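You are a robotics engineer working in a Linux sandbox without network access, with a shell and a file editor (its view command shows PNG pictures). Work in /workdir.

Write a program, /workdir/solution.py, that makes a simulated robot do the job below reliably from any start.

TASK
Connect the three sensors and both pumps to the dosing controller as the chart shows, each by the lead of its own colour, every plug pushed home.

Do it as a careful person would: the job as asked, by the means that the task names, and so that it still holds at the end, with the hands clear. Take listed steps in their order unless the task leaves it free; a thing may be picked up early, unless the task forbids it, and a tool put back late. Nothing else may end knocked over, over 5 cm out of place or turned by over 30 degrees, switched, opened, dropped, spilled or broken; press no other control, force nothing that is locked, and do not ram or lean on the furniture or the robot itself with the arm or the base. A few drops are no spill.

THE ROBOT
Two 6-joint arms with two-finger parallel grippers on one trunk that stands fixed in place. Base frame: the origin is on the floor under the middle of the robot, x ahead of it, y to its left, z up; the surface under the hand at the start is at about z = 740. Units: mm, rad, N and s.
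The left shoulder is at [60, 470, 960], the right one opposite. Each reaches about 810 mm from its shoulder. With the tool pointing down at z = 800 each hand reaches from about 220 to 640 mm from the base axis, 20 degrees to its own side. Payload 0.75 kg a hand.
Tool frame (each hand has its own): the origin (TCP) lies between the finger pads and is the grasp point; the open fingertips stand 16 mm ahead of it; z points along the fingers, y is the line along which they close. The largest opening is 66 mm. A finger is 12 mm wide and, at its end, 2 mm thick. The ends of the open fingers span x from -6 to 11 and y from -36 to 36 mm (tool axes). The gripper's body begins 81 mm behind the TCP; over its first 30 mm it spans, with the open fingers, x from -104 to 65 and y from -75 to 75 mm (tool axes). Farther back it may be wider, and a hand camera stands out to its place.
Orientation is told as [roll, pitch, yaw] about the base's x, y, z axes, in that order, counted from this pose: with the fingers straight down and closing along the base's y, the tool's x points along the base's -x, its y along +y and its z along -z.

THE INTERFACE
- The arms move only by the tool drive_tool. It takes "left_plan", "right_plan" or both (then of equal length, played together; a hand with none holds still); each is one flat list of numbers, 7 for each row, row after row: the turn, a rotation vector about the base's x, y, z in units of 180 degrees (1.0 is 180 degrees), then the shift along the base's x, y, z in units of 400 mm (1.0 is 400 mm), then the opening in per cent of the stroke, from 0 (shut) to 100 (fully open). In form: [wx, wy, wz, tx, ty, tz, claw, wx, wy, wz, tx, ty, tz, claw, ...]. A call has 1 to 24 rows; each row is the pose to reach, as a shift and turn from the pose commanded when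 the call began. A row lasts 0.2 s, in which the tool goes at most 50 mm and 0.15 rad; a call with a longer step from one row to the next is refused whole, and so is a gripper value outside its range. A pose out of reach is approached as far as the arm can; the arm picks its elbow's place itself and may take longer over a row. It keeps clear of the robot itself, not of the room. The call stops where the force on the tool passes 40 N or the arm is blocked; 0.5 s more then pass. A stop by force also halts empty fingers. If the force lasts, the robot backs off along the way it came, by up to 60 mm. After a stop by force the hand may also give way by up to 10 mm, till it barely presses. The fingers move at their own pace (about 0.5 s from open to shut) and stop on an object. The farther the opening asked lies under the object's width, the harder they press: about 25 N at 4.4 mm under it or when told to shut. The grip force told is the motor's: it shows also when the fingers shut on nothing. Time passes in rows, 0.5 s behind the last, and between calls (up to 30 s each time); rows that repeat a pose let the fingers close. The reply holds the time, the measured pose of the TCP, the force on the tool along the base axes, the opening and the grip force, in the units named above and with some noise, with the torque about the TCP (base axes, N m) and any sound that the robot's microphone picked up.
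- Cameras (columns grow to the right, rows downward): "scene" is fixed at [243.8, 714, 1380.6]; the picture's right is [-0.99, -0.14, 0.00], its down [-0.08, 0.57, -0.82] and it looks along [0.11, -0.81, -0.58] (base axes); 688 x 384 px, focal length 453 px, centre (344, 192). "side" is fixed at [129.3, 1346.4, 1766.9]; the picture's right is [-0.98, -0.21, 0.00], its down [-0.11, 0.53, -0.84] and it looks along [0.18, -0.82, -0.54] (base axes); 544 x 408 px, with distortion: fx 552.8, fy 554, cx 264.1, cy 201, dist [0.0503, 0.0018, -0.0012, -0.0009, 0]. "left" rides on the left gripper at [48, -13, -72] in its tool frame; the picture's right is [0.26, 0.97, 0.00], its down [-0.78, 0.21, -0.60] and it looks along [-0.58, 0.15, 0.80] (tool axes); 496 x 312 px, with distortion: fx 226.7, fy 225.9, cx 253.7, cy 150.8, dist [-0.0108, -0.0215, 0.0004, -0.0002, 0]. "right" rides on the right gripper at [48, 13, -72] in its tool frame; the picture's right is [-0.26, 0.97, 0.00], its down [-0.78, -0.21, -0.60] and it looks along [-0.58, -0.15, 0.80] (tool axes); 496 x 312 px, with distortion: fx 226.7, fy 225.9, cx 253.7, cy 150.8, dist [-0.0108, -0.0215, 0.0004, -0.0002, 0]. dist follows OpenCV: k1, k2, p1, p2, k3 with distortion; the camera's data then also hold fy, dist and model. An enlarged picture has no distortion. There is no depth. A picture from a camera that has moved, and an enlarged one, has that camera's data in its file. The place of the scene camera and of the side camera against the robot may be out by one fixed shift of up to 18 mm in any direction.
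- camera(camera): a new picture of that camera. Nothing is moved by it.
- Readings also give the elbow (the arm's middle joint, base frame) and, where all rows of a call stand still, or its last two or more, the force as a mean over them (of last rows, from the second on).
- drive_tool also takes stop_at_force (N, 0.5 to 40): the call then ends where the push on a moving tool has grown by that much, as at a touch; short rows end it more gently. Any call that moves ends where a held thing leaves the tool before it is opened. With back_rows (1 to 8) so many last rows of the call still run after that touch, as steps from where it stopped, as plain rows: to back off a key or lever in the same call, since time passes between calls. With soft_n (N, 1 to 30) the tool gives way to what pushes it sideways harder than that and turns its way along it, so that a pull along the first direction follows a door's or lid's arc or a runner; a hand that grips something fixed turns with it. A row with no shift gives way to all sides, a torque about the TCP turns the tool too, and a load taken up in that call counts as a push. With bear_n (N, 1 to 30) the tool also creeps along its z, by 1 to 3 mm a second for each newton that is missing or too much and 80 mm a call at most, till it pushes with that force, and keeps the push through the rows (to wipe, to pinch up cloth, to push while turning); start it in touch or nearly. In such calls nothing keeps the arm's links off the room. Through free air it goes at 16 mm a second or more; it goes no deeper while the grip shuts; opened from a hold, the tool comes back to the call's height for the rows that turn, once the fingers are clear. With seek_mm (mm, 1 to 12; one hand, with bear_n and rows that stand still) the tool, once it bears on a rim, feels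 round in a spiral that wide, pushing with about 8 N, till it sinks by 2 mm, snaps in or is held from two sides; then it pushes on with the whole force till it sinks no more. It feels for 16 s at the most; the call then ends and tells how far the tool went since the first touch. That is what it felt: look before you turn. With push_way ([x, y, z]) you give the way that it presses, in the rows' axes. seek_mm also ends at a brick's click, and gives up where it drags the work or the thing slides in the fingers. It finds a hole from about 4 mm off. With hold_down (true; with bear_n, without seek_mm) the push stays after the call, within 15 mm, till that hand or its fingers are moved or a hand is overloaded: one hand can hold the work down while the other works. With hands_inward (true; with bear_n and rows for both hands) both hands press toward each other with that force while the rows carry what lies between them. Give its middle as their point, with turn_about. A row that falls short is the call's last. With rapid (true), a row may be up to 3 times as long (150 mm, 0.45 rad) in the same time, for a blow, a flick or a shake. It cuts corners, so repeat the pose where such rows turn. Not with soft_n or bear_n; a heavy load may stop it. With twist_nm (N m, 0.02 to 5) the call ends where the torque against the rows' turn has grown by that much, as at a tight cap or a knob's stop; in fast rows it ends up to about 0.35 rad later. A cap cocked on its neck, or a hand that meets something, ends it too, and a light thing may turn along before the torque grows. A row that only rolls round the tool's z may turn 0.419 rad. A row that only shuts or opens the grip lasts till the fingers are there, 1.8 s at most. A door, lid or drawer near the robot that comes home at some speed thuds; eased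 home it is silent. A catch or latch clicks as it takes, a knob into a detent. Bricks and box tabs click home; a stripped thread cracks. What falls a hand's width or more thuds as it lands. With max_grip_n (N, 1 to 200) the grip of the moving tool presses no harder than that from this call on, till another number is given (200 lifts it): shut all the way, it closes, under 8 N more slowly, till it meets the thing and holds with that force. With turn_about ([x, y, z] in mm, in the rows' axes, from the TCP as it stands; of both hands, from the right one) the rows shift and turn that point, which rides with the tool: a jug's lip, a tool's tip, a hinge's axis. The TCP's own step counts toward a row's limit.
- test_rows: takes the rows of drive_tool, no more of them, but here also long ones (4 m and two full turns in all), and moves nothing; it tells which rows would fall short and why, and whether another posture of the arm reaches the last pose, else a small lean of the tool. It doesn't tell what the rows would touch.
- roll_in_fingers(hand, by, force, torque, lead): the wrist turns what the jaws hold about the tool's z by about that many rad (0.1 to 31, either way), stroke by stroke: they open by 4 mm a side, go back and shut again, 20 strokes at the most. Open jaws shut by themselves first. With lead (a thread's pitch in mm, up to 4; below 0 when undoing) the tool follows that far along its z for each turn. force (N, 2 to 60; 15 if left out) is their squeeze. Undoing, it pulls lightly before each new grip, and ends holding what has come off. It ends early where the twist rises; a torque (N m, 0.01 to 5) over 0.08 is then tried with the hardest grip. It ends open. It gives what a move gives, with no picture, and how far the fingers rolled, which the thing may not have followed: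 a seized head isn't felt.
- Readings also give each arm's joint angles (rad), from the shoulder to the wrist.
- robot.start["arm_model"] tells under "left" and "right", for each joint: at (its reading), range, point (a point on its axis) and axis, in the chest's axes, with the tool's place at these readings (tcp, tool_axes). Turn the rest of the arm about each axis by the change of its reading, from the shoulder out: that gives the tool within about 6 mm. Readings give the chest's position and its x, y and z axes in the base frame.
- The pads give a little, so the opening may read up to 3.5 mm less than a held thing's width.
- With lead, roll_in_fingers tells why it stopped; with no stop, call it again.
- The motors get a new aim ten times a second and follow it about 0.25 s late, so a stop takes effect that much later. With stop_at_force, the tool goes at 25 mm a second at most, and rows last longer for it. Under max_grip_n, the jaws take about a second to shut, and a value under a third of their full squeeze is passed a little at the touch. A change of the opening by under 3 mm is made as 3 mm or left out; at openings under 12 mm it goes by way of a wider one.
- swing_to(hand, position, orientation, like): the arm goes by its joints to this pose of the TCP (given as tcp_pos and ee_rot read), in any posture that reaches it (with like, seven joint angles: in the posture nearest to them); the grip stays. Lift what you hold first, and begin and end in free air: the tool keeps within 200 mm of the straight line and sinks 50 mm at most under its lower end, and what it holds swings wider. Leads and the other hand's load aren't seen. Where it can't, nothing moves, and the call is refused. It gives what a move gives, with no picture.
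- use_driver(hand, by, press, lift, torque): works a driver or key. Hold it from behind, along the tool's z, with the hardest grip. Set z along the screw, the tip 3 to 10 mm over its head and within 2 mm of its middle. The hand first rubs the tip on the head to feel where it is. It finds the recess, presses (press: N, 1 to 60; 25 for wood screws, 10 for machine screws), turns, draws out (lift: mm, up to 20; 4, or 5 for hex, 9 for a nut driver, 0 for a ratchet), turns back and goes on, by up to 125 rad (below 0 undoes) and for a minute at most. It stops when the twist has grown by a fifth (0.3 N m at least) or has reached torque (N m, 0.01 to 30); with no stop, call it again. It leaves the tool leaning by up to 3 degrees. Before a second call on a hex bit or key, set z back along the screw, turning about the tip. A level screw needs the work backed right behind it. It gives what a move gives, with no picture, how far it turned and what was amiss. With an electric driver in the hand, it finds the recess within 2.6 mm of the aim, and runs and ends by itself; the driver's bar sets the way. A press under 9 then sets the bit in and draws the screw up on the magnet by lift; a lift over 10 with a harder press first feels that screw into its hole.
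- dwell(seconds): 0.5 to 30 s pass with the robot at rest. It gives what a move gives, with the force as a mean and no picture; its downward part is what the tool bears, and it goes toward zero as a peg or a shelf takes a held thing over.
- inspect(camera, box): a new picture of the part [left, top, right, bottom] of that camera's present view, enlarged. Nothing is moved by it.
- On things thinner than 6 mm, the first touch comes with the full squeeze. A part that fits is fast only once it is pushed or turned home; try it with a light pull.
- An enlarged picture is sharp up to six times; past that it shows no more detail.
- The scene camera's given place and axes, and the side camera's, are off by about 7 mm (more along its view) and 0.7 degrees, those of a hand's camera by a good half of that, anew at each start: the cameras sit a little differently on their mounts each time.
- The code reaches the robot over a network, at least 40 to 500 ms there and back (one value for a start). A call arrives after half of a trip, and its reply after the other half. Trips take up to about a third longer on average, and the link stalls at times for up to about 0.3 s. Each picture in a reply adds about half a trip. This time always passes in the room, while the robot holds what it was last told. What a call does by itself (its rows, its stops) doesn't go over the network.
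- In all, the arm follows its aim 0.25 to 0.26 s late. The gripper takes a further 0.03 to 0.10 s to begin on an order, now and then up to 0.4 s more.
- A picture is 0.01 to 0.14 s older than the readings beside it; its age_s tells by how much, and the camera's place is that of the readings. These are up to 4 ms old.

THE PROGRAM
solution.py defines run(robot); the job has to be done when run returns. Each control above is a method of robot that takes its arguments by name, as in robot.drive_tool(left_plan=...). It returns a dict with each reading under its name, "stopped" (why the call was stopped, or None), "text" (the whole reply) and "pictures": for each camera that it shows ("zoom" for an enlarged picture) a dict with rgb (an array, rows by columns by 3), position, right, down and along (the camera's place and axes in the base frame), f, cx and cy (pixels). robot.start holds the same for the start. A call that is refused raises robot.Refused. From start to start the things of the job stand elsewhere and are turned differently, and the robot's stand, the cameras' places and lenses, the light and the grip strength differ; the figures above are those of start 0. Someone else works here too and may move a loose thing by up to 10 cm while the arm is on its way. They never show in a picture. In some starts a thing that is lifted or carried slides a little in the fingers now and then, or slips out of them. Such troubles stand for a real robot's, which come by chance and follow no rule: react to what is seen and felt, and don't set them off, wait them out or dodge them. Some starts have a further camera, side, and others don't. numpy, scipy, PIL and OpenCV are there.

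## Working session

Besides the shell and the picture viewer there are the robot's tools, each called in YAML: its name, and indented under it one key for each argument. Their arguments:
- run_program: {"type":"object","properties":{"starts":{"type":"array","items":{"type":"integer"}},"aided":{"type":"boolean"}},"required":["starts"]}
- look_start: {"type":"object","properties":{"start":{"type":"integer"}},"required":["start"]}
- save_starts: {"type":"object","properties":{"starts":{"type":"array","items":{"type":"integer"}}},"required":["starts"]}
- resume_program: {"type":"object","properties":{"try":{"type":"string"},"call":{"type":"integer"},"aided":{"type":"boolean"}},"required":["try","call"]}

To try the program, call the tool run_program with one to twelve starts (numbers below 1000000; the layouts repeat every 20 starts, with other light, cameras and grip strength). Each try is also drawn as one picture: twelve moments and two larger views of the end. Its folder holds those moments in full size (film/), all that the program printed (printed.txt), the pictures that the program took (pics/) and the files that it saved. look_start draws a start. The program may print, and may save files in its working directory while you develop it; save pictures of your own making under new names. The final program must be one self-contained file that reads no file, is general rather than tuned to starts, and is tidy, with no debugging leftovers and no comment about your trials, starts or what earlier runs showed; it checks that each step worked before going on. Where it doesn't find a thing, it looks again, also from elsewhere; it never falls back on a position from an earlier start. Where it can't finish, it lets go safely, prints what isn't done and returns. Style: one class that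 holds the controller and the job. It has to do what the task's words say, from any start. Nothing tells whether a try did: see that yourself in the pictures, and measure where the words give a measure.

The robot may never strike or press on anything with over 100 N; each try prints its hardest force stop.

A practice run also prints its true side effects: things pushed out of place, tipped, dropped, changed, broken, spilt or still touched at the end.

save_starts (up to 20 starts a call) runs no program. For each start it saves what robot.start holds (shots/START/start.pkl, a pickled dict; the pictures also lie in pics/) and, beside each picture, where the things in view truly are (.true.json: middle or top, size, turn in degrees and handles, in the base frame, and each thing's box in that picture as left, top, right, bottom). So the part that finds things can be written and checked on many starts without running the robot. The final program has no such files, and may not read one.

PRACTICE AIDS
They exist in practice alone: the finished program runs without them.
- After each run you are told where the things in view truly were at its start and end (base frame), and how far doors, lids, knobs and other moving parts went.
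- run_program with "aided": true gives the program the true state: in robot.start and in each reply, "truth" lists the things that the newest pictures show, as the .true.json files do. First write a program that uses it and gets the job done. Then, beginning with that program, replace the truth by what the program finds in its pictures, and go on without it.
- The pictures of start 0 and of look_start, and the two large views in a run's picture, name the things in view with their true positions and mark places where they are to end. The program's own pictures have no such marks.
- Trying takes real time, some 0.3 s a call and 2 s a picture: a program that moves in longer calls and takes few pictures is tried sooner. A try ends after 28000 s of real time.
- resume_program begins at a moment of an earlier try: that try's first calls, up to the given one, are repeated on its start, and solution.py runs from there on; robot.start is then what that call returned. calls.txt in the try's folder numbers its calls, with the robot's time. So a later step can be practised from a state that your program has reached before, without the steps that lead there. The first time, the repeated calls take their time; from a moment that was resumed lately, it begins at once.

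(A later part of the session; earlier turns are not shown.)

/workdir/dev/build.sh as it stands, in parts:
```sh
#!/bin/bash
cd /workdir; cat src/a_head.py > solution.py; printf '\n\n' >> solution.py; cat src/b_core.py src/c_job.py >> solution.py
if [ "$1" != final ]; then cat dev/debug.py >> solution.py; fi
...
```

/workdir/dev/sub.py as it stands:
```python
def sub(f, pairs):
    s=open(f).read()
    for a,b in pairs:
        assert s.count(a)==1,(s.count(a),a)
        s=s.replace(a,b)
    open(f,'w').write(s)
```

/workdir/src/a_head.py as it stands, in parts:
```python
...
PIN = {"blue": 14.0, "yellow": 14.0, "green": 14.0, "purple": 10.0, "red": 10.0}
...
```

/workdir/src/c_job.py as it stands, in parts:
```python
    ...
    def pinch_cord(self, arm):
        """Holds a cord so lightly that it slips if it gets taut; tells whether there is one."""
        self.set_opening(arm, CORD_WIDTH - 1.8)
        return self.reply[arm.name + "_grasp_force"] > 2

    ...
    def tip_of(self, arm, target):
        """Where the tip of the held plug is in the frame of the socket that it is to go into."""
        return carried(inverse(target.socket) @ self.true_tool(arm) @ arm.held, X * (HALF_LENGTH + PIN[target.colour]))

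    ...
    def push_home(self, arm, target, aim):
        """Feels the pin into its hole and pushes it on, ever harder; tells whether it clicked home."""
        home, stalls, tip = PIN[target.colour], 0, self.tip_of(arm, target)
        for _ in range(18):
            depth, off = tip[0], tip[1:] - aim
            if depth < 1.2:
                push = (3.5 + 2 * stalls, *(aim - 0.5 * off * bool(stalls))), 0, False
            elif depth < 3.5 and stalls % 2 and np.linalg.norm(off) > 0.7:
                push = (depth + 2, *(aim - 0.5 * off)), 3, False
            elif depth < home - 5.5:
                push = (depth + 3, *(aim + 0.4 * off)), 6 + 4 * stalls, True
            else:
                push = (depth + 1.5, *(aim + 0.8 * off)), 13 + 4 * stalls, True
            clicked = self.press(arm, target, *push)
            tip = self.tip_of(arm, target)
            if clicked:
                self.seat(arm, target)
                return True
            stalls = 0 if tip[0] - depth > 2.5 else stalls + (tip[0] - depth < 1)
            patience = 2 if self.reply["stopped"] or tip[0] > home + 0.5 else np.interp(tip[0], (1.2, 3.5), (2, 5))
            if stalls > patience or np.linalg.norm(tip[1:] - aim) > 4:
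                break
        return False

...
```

```bash
cd /workdir; awk '/PLAN c96 /,/LAY c191/' runs/037_start108/dbg.txt | grep -vE '^    move|table' | cut -c1-190 | head -70
```

```text
PLAN c96 t151.7 grd left gr(478,57,746 h-99 q1.00 c0.0*) lean 24 tilt 22 cost 5.2
  close v29 gr(479,57,747 h-100 q1.00 c0.0*) 0 28
  jaws 0 -> 14.9 27.2
  held v31 q0.77 n1 change [ 0.1 -0.7  1.9] [19.2  0.9  0.8]
 INSERT c107 grd roll 0
  rings v32 {'bld': 37, 'grd': 24, 'blc': 25} local [ 0.5 -0.  -0. ] [ 0.  -0.   0.1] row [533.5  15.    1.2] 0.46
  rings v33 {'grd': 20} local [ 0.2 -0.1 -0.2] [-0. -0. -0.] row [533.5  15.    1.2] 0.46
  held v33 q0.74 n1 change [ 1.3  0.3 -1.2] [ 1.1 -2.2 -0.5]
  push from [-3.1 -0.2  0.4] aim [0.  0.3]
   press c115 f0 want [3.5 0.  0.3] tip [ 3.1 -0.3 -0.5] F [-14.2, 9.0, 3.1]
   press c116 f6g want [ 6.1 -0.1 -0. ] tip [ 6.5  0.3 -0.1] F [-17.6, 8.6, 4.3]
   press c117 f6g want [9.5 0.1 0.1] tip [ 9.4  0.1 -0.2] F [-20.6, 10.5, 4.5]
   press c118 f13g want [10.9  0.1 -0.1] tip [10.8  0.  -0.1] F [-20.2, 5.1, 6.8]
   press c119 f13g want [12.3  0.   0. ] tip [11.  -0.1 -0.2] F [-30.3, 12.4, 7.3]
   press c120 f17g want [12.5 -0.1 -0.1] tip [11.4 -0.2 -0.5] F [-33.9, 15.2, 7.4]
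  !! c121 t188.8 ['stopped in row 3 (left hand): the force on the tool passed its limit at 40 N (the readings are from after the stop); the commanded pose is now the measured one']
   press c121 f21g want [12.9 -0.1 -0.3] tip [11.5 -0.1 -0.6] F [-1.3, 0.3, 0.8]
  PUSH False
 SHED c123
  rings v34 {'bld': 25, 'grd': 26, 'blc': 30} local [ 0.4  0.  -0.1] [ 0.  -0.   0.1] row [533.5  14.9   1.3] 0.47
  rings v35 {'grd': 21} local [ 0.4 -0.2 -0.2] [-0. -0. -0.] row [533.5  14.9   1.3] 0.47
  held v35 q0.80 n1 change [-0.   0.   0.2] [ 0.8 -1.2  0.5]
  push from [-2.7 -0.5 -0.2] aim [0.  0.3]
   press c133 f0 want [3.5 0.  0.3] tip [ 3.3 -0.1 -0.1] F [-12.3, 7.3, 1.9]
   press c134 f6g want [ 6.3 -0.   0.1] tip [ 6.2 -0.   0.3] F [-16.6, 8.5, 3.0]
   press c135 f6g want [ 9.2 -0.   0.3] tip [9.  0.1 0.2] F [-18.0, 8.2, 2.6]
   press c136 f13g want [10.5  0.1  0.2] tip [10.1  0.   0.2] F [-21.3, 7.5, 6.5]
   press c137 f13g want [11.6  0.   0.2] tip [10.4 -0.1  0.1] F [-25.5, 12.1, 5.2]
   press c138 f17g want [11.9 -0.1  0.1] tip [11.1  0.  -0.1] F [-24.7, 7.8, 6.1]
   press c139 f21g want [12.6  0.  -0. ] tip [12.1 -0.1 -0.2] F [-25.7, 6.3, 7.8]
  !! c140 t218.3 ['stopped in row 3 (left hand): the force on the tool passed its limit at 40 N (the readings are from after the stop); the commanded pose is now the measured one']
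   press c140 f25g want [13.6 -0.1 -0.1] tip [13.7 -0.2 -0.1] F [3.4, -2.3, 1.4]
  PUSH False
  rings v36 {'grd': 31} local [ 0.2  0.1 -0.3] [ 0. -0. -0.] row [533.5  14.9   1.3] 0.47
  held v36 q0.74 n1 change [ 0.2  0.  -0.1] [ 0.2 -0.8 -0.4]
  push from [-2.   0.9  1.4] aim [0.8 1. ]
   press c147 f0 want [3.5 0.8 1. ] tip [3.1 0.8 0.6] F [-13.2, 7.5, 3.0]
   press c148 f6g want [6.1 0.8 0.8] tip [5.4 0.4 0.1] F [-16.5, 6.7, 2.3]
   press c149 f6g want [8.4 0.6 0.7] tip [ 8.3  0.6 -0.1] F [-17.6, 7.6, 2.5]
   press c150 f6g want [11.3  0.7  0.6] tip [ 9.3  0.2 -0.1] F [-23.4, 10.9, 5.0]
   press c151 f17g want [10.8  0.3  0.1] tip [10.2  0.2 -0.4] F [-30.4, 11.7, 5.6]
   press c152 f21g want [11.7  0.3 -0.1] tip [10.9  0.1 -0.3] F [-31.0, 9.6, 6.8]
  !! c153 t236.8 ['stopped in row 3 (left hand): the force on the tool passed its limit at 40 N (the readings are from after the stop); the commanded pose is now the measured one']
   press c153 f25g want [12.4  0.2 -0.1] tip [11.5  0.1 -0.5] F [-0.1, -0.6, 1.6]
  PUSH False
 SHED c155
  rings v37 {'bld': 27, 'grd': 30, 'blc': 34} local [ 0.1 -0.1 -0.1] [ 0.  -0.   0.1] row [533.4  14.9   1.3] 0.48
  rings v38 {'grd': 21} local [ 0.4  0.2 -0.2] [ 0. -0.  0.] row [533.4  14.9   1.3] 0.48
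  held v38 q0.79 n1 change [-0.3 -0.1  0.2] [-0.6 -1.   0.3]
  push from [-2.3 -0.2  0.5] aim [0.  0.3]
   press c165 f0 want [3.5 0.  0.3] tip [ 3.1  0.2 -0.4] F [-13.8, 7.7, 3.8]
   press c166 f6g want [6.1 0.1 0. ] tip [ 3.5  0.2 -0.6] F [-18.1, 7.2, 8.8]
   press c167 f10g want [ 6.5  0.1 -0.1] tip [ 3.5 -0.2 -0.6] F [-22.8, 7.1, 9.9]
   press c168 f14g want [ 6.5 -0.1 -0.1] tip [ 9.2 -0.   0.2] F [-20.4, 8.0, 2.9]
   press c169 f13g want [10.7 -0.   0.2] tip [10.2  0.3  0.1] F [-28.1, 11.1, 4.1]
   press c170 f13g want [11.7  0.2  0.1] tip [10.5  0.2  0.1] F [-29.3, 12.1, 5.6]
   press c171 f17g want [12.   0.1  0.1] tip [10.8  0.  -0.1] F [-25.1, 8.0, 7.2]
   press c172 f21g want [12.3  0.   0. ] tip [11.3  0.1 -0.2] F [-31.8, 11.2, 8.7]
  !! c173 t267.4 ['stopped in row 3 (left hand): the force on the tool passed its limit at 40 N (the readings are from after the stop); the commanded pose is now the measured one']
   press c173 f25g want [12.8  0.1 -0.1] tip [11.7 -0.1 -0. ] F [-0.8, -0.1, 2.0]
  PUSH False
  rings v39 {'grd': 25} local [ 0.7 -0.  -0.3] [-0.  -0.1 -0. ] row [533.4  14.9   1.3] 0.48
  held v39 q0.81 n1 change [-0.3 -0.   0.3] [ 0.3 -0.7  0.2]
  push from [-2.5 -0.8 -0.9] aim [-0.8 -0.6]
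   press c180 f0 want [ 3.5 -0.8 -0.6] tip [ 2.6 -1.  -0.3] F [-14.1, 8.3, 2.7]
   press c181 f6g want [ 5.6 -0.9 -0.5] tip [5.5 0.3 0.3] F [-15.1, 8.1, 2.2]
   press c182 f6g want [ 8.5 -0.4 -0.2] tip [ 9.1 -0.2  0.3] F [-16.9, 9.1, 1.4]
   press c183 f13g want [10.6 -0.3  0.1] tip [ 9.8  0.1 -0. ] F [-25.0, 9.7, 4.8]
   press c184 f17g want [11.3 -0.1 -0.2] tip [10.6 -0.   0.1] F [-29.9, 12.9, 5.7]
   press c185 f21g want [12.1 -0.2 -0.1] tip [11.1  0.2  0.1] F [-30.6, 9.9, 6.3]
```

```bash
cd /workdir; awk '/PLAN c164 /,/PLAN c199/' runs/037_start111/dbg.txt | grep -vE 'table' | cut -c1-200 | tail -32;  awk '/PLAN c199 /,/HOME/' runs/037_start111/dbg.txt | grep -vE '^    move|table' | cut -c1-200
```

```text
  held v45 q0.96 n1 change [-0.6  0.   1.1] [0.7 0.4 0. ]
 INSERT c174 yec roll -20
    move left c175 t236.1 to [405.2 -39.7 829.5] err [-2.6 -4.4 -2.6] [-1.  -1.6 -0.8] F [8.8, -16.2, -4.4] 
  rings v46 {'yec': 18, 'puc': 48, 'rec': 13} local [ 0.3 -0.1  0.2] [ 0.  -0.1  0. ] row [479.6 -88.9   2.2] 0.28
    move left c177 t237.8 to [421.3 -39.5 802.7] err [-0.2  1.9  2.6] [-0.4  0.1  0.1] F [-8.7, 16.5, 2.2] 
    move left c178 t238.8 to [430.3 -39.4 800. ] err [-0.5  0.   0.3] [-0.2  0.   0.1] F [-9.7, 16.8, 2.8] 
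    move left c179 t239.7 to [439.3 -39.4 800. ] err [-0.   0.1 -1. ] [-0.   0.   0.1] F [-10.6, 16.6, 3.6] 
  rings v47 {'yec': 25, 'grc': 13} local [ 0.9 -0.7  0.2] [-0.1 -0.1  0. ] row [479.6 -88.9   2.2] 0.28
  held v47 q0.89 n1 change [ 0.5 -0.2 -0.3] [ 0.1 -0.8 -0.4]
    move left c181 t240.8 to [443.7 -38.4 800.1] err [-0.4 -0.8  1.1] [ 0.1 -0.  -0.4] F [-10.9, 16.5, 3.0] 
  push from [-3.  -1.   1.4] aim [0.  0.3]
   press c182 f0 want [3.5 0.  0.3] tip [ 3.1  0.3 -1. ] F [-11.0, 16.9, 2.3]
   press c183 f6g want [ 6.1  0.1 -0.2] tip [ 5.5 -0.   0. ] F [-14.7, 16.4, 3.2]
   press c184 f6g want [ 8.5 -0.   0.2] tip [ 9.   0.  -0.2] F [-14.8, 17.9, 4.2]
   press c185 f13g want [10.5  0.  -0.1] tip [10.4  0.1 -0.2] F [-13.0, 5.1, 3.6]
   press c186 f13g want [11.9  0.1 -0.1] tip [10.9  0.  -0.1] F [-24.1, 22.1, 6.1]
   press c187 f17g want [12.4  0.  -0. ] tip [11.4 -0.  -0.3] F [-23.9, 18.5, 5.0]
   press c188 f21g want [12.9 -0.  -0.2] tip [11.8 -0.1 -0.3] F [-25.1, 16.6, 5.6]
  !! c189 t251.7 ['stopped in row 4 (left hand): the force on the tool passed its limit at 40 N (the readings are from after the stop); the commanded pose is now the measured one']
   press c189 f25g want [13.3 -0.  -0.2] tip [14.2 -0.4 -0.3] F [1.7, -2.3, 0.0]
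  PUSH False
  !! c191 t253.9 ['stopped in row 5 (left hand): the force on the tool passed its limit at 40 N (the readings are from after the stop); the commanded pose is now the measured one']
XX c191 t253.9 move: stopped in row 5 (left hand): the force on the tool passed its limit at 40 N (the readings are from after the stop); the commanded pose is now the measured one
    move left c192 t255.9 to [434.  -37.7 815. ] err [-0.3  3.6 -7.1] [0.9 0.4 0.3] F [9.8, -16.5, -6.9] via
 LAY c192 yec
    move left c193 t257.9 to [375.9 -71.9 817.9] err [-1.1  0.6 -2.8] [-0.1  0.6 -0.2] F [-9.2, 21.4, 1.2] 
    move left c194 t259.5 to [375.9 -71.9 774.9] err [-0.9  3.4 -3. ] [ 0.2 -0.  -0.1] F [3.0, -5.5, 3.5] 
    move left c195 t260.6 to [375.9 -71.9 763.9] err [-0.7  1.3 -1.4] [ 0.2  0.2 -0. ] F [-8.6, 17.9, 4.5] 
  jaws 30 -> 30.0 0.1
    move left c197 t264.0 to [360.3 -65.5 815.2] err [ 0.6 -0.5  1.7] [ 0.2 -0.1  0. ] F [8.1, -16.0, -5.4] via
    move left c198 t266.6 to [348.9  23.8 878.4] err [ 0.4 -5.2  6.4] [-0.6  1.  -0.7] F [11.2, -16.8, -2.1] 
PLAN c199 t266.6 grc left gr(367,-7,746 h-85 q1.00 c0.0*) lean 0 tilt 27 cost 4.0
PLAN c199 t266.6 grc left gr(367,-7,746 h-85 q1.00 c0.0*) lean 0 tilt 27 cost 4.0
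  close v49 gr(366,-8,746 h-86 q1.00 c0.0*) 0 28
  jaws 0 -> 12.9 33.0
  held v51 q0.94 n1 change [-2.4 -0.3  2.5] [ 1.   0.8 -0.5]
 INSERT c210 grc roll -30
  rings v52 {'grc': 23, 'puc': 26, 'rec': 13} local [ 0.1 -0.   0.2] [-0.1 -0.  -0. ] row [479.7 -88.9   2.2] 0.27
  rings v53 {'grc': 22, 'puc': 24} local [ 0.4 -0.8  0.6] [-0.1 -0.1 -0. ] row [479.7 -88.9   2.2] 0.27
  held v53 q0.87 n1 change [-0.1 -0.1  0. ] [-0.7  0.3 -0.3]
  push from [-2.4  0.3  0.5] aim [0.  0.3]
   press c218 f0 want [3.5 0.  0.3] tip [ 3.2 -0.9  0.6] F [-16.0, 24.0, 4.7]
   press c219 f6g want [ 6.2 -0.4  0.4] tip [ 5.8 -0.8  0.5] F [-17.6, 20.2, 5.1]
   press c220 f6g want [ 8.8 -0.3  0.4] tip [ 8.4 -0.7  0.7] F [-16.9, 21.0, 3.6]
   press c221 f6g want [11.4 -0.3  0.4] tip [ 9.6 -1.2  0.7] F [-20.6, 25.4, 6.4]
   press c222 f13g want [11.1 -0.9  0.6] tip [11.  -0.6  0.4] F [-20.5, 16.6, 5.9]
   press c223 f13g want [12.5 -0.5  0.4] tip [11.1 -0.7  0.4] F [-23.3, 20.9, 6.6]
  !! c224 t297.1 ['stopped in row 4 (left hand): the force on the tool passed its limit at 40 N (the readings are from after the stop); the commanded pose is now the measured one']
   press c224 f17g want [12.6 -0.6  0.4] tip [11.4 -1.2  0.1] F [3.5, -4.7, 3.0]
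  !! c225 t300.3 ['heard: snap']
   press c225 f21g want [12.9 -1.   0.2] tip [15.1 -0.7 -0. ] F [-22.2, 16.2, 4.5]
   press c226 f12g want [16.1 -0.5 -0. ] tip [15.3 -1.  -0.1] F [-16.4, 13.5, 6.0]
   press c227 f15g want [16.3 -0.8 -0.1] tip [15.3 -1.  -0.2] F [-25.3, 21.6, 7.5]
  PUSH True
  jaws 30 -> 29.7 0.0
  rings v54 {'yec': 10, 'grc': 23, 'puc': 48} local [ 0.3 -0.4  0.3] [-0.  -0.1 -0.1] row [479.8 -88.9   2.3] 0.25
 HOME v54 grc 0.4 q0.96 ring 23 [-0.2  0.7  0.1] [-2.9  0.8 -1.6]
```

```bash
cd /workdir; grep -h '!!' runs/0[23]*/dbg.txt | sed -E 's/^ *!! c[0-9]+ t[0-9.]+ //; s/row [0-9]+/row N/; s/(left|right) hand/hand/; s/[0-9]+ N/N N/; s/\(the readings[^]]*measured one//' | sort | uniq -c | sort -rn | head -20; echo; for f in runs/0[23]*/dbg.txt; do grep -A3 "passed its limit" $f | grep -E 'press c' | head -30 | sed "s|^|$(dirname $f | cut -c6-) |"; done | cut -c1-130 | tail -70
```

```text
    426 ['heard: snap']
     35 ['stopped in row N (hand): the force on the tool passed its limit at N N ']
      6 ['heard: pop']
      3 ['heard: snap', 'stopped in row N (hand): the force on the tool passed its limit at N N ']
      1 ['stopped in row N (hand): the held thing left the tool; the commanded pose is now the measured one']
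      1 ['heard: thud']

027_start20    press c341 f22g want [5.2 0.  0.3] tip [ 1.8 -1.  -1.8] F [0.2, -0.9, -0.2]
028_start40    press c465 f17g want [12.4  0.   0.3] tip [13.3  0.  -0.9] F [10.9, -8.8, 2.6]
028_start40    press c466 f17g want [14.8  0.   0.3] tip [13.8  0.  -1. ] F [-18.1, 7.4, 3.5]
028_start41    press c135 f17g want [8.5 0.  0.3] tip [ 7.2 -0.7 -1.1] F [0.4, -0.4, 1.8]
028_start41    press c136 f21g want [8.7 0.  0.3] tip [10.1 -0.2 -0.7] F [-25.3, 11.9, -1.9]
028_start41    press c391 f21g want [10.2  0.   0.3] tip [ 9.4  0.2 -0.6] F [1.6, -1.5, 1.4]
028_start49    press c173 f29g want [13.   0.   0.3] tip [12.   0.3 -1.9] F [-0.8, -0.3, 4.4]
028_start49    press c187 f25g want [13.5  0.8  1. ] tip [12.3  0.5 -2. ] F [-1.9, 0.8, 5.2]
028_start49    press c208 f33g want [14.3  0.   0.3] tip [16.1  0.5 -1.9] F [4.1, -0.8, 4.6]
028_start49    press c209 f12g want [17.1  0.   0.3] tip [16.1  0.2 -2. ] F [-25.8, 9.4, 4.1]
032_start41    press c227 f13g want [ 6.7 -0.3 -0.2] tip [-0.1 -0.2 -3.6] F [-1.1, 0.9, 4.2]
032_start41    press c228 f12g want [ 0.9 -0.2 -2.9] tip [ 0.1  0.2 -3.9] F [-25.5, -8.9, 13.0]
032_start41    press c291 f17g want [ 6.  -0.4 -1.1] tip [ 7.4 -0.7 -1.8] F [-0.4, 0.7, 2.4]
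032_start41    press c292 f13g want [ 8.9 -0.5 -1.4] tip [ 8.7 -0.8 -1.8] F [-13.7, 5.3, 5.8]
032_start41    press c342 f15g want [12.7 -0.5 -0.9] tip [11.7 -0.9 -1.3] F [-0.4, 0.4, 3.2]
032_start54    press c311 f17g want [12.7  0.  -1.1] tip [11.3 -0.1 -1.5] F [2.4, -3.6, 4.5]
032_start54    press c312 f21g want [12.8 -0.  -1.2] tip [15.7 -0.4 -1.5] F [-23.0, 11.9, 3.2]
032_start55    press c212 f13g want [ 7.4  0.2 -0.3] tip [ 0.9  0.1 -2.7] F [2.7, 2.8, 5.8]
032_start55    press c213 f12g want [ 1.9  0.  -2.1] tip [ 1.   0.3 -3.7] F [-10.8, 0.7, 10.1]
032_start55    press c214 f15g want [ 2.   0.3 -3. ] tip [ 1.2  0.4 -4.1] F [-13.8, 0.9, 10.5]
032_start55    press c246 f18g want [12.   0.1 -0.7] tip [11.  -0.1 -0.9] F [-5.5, -5.0, 1.4]
036_start54    press c100 f18g want [16.3 -0.3 -1.6] tip [15.2 -0.5 -2. ] F [1.0, -2.8, 3.6]
037_start101    press c164 f18g want [11.6 -0.1 -0.1] tip [10.4 -0.5  0.1] F [4.1, -4.7, 1.7]
037_start101    press c342 f15g want [11.  -0.1 -0.7] tip [10.2 -0.3 -1.1] F [-1.1, 1.1, 2.0]
037_start103    press c156 f21g want [13.  -0.6 -0.4] tip [13.2 -0.3 -0.5] F [1.1, -0.3, 0.8]
037_start103    press c157 f21g want [14.7 -0.3 -0.3] tip [14.8 -0.6 -0.2] F [-24.2, 13.1, 4.5]
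037_start108    press c121 f21g want [12.9 -0.1 -0.3] tip [11.5 -0.1 -0.6] F [-1.3, 0.3, 0.8]
037_start108    press c140 f25g want [13.6 -0.1 -0.1] tip [13.7 -0.2 -0.1] F [3.4, -2.3, 1.4]
037_start108    press c153 f25g want [12.4  0.2 -0.1] tip [11.5  0.1 -0.5] F [-0.1, -0.6, 1.6]
037_start108    press c173 f25g want [12.8  0.1 -0.1] tip [11.7 -0.1 -0. ] F [-0.8, -0.1, 2.0]
037_start108    press c186 f25g want [12.6  0.  -0.1] tip [11.4  0.2 -0. ] F [-1.0, 0.6, 1.9]
037_start111    press c189 f25g want [13.3 -0.  -0.2] tip [14.2 -0.4 -0.3] F [1.7, -2.3, 0.0]
037_start111    press c224 f17g want [12.6 -0.6  0.4] tip [11.4 -1.2  0.1] F [3.5, -4.7, 3.0]
037_start111    press c225 f21g want [12.9 -1.   0.2] tip [15.1 -0.7 -0. ] F [-22.2, 16.2, 4.5]
```

```bash
cd /workdir; awk '/PLAN c322 /,/PLAN c361/' runs/037_start107/dbg.txt | cut -c1-200
```

```text
PLAN c322 t477.2 bld left bl(309,130,746 h-87 q0.62 c1.0C*) lean 0 tilt 22 cost 2.3
    move left c323 t480.2 to [309.5 131.1 805.7] err [1.  2.1 1.7] [ 0.3  0.4 -0.5] F [8.7, -7.7, -5.4] 
  close v79 bl(310,130,746 h-88 q0.62 c0.4C*) -6 28
 TUG c324 bl(310,130,746 h-88 q0.62 c0.4C*)
    move left c325 t483.4 to [297.4 237.9 932.1] err [ 3.1 -4.8  2.8] [-1.2 -0.6 -0.1] F [2.4, 0.6, -7.6] 
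  table v80 bl(310,130,746 h-88 q0.62 c0.4C*)
  tug left [296.2 200.1 755. ] to [296.2 290.1 755. ] length 72
    move left c327 t486.2 to [296.2 200.1 810. ] err [-3.   0.8 -2.4] [-0.3 -0.1 -0.8] F [2.5, -0.8, 6.3] 
  cord shift v81 [0.8 1.3 3. ]
    move left c329 t487.9 to [297.  201.4 787.1] err [0.3 0.5 0.6] [-0.3 -0.1 -0. ] F [-4.5, 3.0, 4.8] 
    move left c330 t489.1 to [297.  201.4 773.1] err [ 0.3  0.4 -1.2] [0.2 0.1 0.4] F [-5.6, 5.9, 4.3] 
    move left c331 t490.7 to [297.  201.4 764.1] err [-2.6  1.3  0.5] [ 0.1 -0.1 -0.1] F [2.3, -1.1, 5.0] 
    move left c332 t492.0 to [297.  201.4 757.1] err [-2.8  1.1 -0.8] [ 0.4  0.2 -0.2] F [-5.9, 6.2, 4.9] 
    move left c333 t493.2 to [297.  201.4 757.1] err [-0.6 -0.4 -0.4] [-0.3  0.3 -0.2] F [-4.9, 4.5, 0.7] 
  jaws 3.2 -> 3.9 1.6
  jaws 18 -> 17.6 0.0
    move left c336 t498.1 to [297.  201.4 779.1] err [-0.6  0.5  2.2] [0.1 0.1 0.1] F [0.1, 0.8, -7.3] 
  jaws 3.2 -> 3.4 0.1
XX c337 t499.8 tug: the fingers missed the cord
  jaws 30 -> 30.2 0.1
    move left c339 t503.3 to [301.3 200.7 838.4] err [ 1.7 -1.1 -0.9] [ 0.1 -0.1  0.2] F [-1.2, -0.1, -8.3] via
    move left c340 t505.5 to [305.3 130.  882.6] err [ 3.1 -1.6 -1.5] [ 0.4 -0.7  0.9] F [-6.7, 11.2, -0.9] 
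  table v82 bl(310,129,746 h-88 q0.60 c0.9C*)
PLAN c341 t505.5 bld left bl(310,129,746 h-88 q0.60 c0.9C*) lean 0 tilt 32 cost 1.1
    move left c342 t509.5 to [309.2 140.7 805.9] err [-2.5  0.9 -0.6] [ 0.3  1.  -0.9] F [9.5, -6.9, -7.0] 
  close v83 bl(310,129,746 h-88 q0.60 c0.2C*) -3 28
 TUG c343 bl(310,129,746 h-88 q0.60 c0.2C*)
    move left c344 t514.3 to [297.  236.3 931.3] err [-3.6 -5.8  0.1] [-2.   0.6 -0.7] F [1.2, -0.1, -7.6] 
  table v84 bl(310,129,746 h-88 q0.60 c0.2C*)
  tug left [272.8 214.8 755. ] to [272.8 304.8 755. ] length 104
    move left c346 t519.0 to [272.8 214.8 810. ] err [-2.6 -0.8  1.2] [-0.3 -1.  -0.4] F [2.9, -1.3, 6.5] 
  cord shift v85 [0.1 0.6 3. ]
    move left c348 t520.6 to [272.9 215.3 787.1] err [0.4 0.6 0.5] [-0.2 -0.1 -0.5] F [-1.7, 0.6, 4.9] 
    move left c349 t521.8 to [272.9 215.3 773.1] err [0.9 0.9 0.1] [ 0.2 -0.2 -0.3] F [-0.8, 1.3, 5.2] 
    move left c350 t523.2 to [272.9 215.3 764.1] err [-0.2  0.  -0.5] [0.  0.1 0.1] F [-1.5, 0.7, 5.3] 
    move left c351 t524.6 to [272.9 215.3 757.1] err [-0.8  1.  -1.2] [ 0.3  0.3 -0.4] F [0.3, -1.3, 8.4] 
  jaws 3.2 -> 3.6 4.0
    move left c353 t528.9 to [272.8 304.8 763. ] err [ 4.5 -2.9  2. ] [-0.7 -0.5 -0.3] F [1.6, -2.0, 5.5] via
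  jaws 30 -> 29.7 0.0
    move left c355 t532.7 to [282.6 302.6 819.6] err [ 2.4 -0.5  3.2] [-0.5 -0.2  0.1] F [-0.6, -0.7, -9.9] via
    move left c356 t536.7 to [305.7 128.5 882.2] err [ 0.8  1.4 -3.9] [0.1 1.5 0.1] F [-7.0, 10.8, -0.8] 
  table v86
    move left c358 t539.0 to [351.1 119.3 935.4] err [-0.9 -1.9 -2.2] [ 0.6  0.6 -0.1] F [-0.2, -1.4, -6.1] 
  table v87
    move left c360 t541.2 to [351.1 186.6 945.3] err [0.2 0.1 3.9] [0.1 0.2 0.1] F [8.2, -8.2, -1.8] 
  table v88 bl(311,208,746 h-92 q1.00 c0.0*)
PLAN c361 t541.2 bld left bl(311,208,746 h-92 q1.00 c0.0*) lean 0 tilt 32 cost 1.6
```

```bash
cd /workdir; grep -h 'jaws' runs/0[23]*/dbg.txt | awk '$2>10{print $5}' | sort -n | uniq -c | tail -8; grep 'jaws 3.2' runs/0*/dbg.txt | cut -c6-
```

```text
    292 0.0
    316 0.1
     30 0.2
      1 0.4
      2 0.5
      1 8.6
037_start104/dbg.txt:  jaws 3.2 -> 4.9 3.1
037_start107/dbg.txt:  jaws 3.2 -> 3.9 1.6
037_start107/dbg.txt:  jaws 3.2 -> 3.4 0.1
037_start107/dbg.txt:  jaws 3.2 -> 3.6 4.0
```

```bash
cd /workdir; python3 - <<'E'
exec(open('dev/sub.py').read())
sub('src/c_job.py',[
('''_grasp_force"] > 2''','''_grasp_force"] > 0.8'''),
('''        home, stalls, tip = PIN[target.colour], 0, self.tip_of(arm, target)
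''','''        home, stalls, stops, tip = PIN[target.colour], 0, 0, self.tip_of(arm, target)
'''),
('''            stalls = 0 if tip[0] - depth > 2.5 else stalls + (tip[0] - depth < 1)
            patience = 2 if self.reply["stopped"] or tip[0] > home + 0.5 else np.interp(tip[0], (1.2, 3.5), (2, 5))
            if stalls > patience or np.linalg.norm(tip[1:] - aim) > 4:
                break
''','''            gain = tip[0] - depth
            stalls = 0 if gain > 2.5 else stalls + (gain < 1)
            stops += bool(self.reply["stopped"])
            patience = 2 if stops > 1 or tip[0] > home + 0.5 else np.interp(tip[0], (1.2, 3.5), (2, 5))
            if (gain < 1 and stalls > patience) or np.linalg.norm(tip[1:] - aim) > 4:
                break
'''),
])
E
dev/build.sh dev
```

```text
(no output)
```

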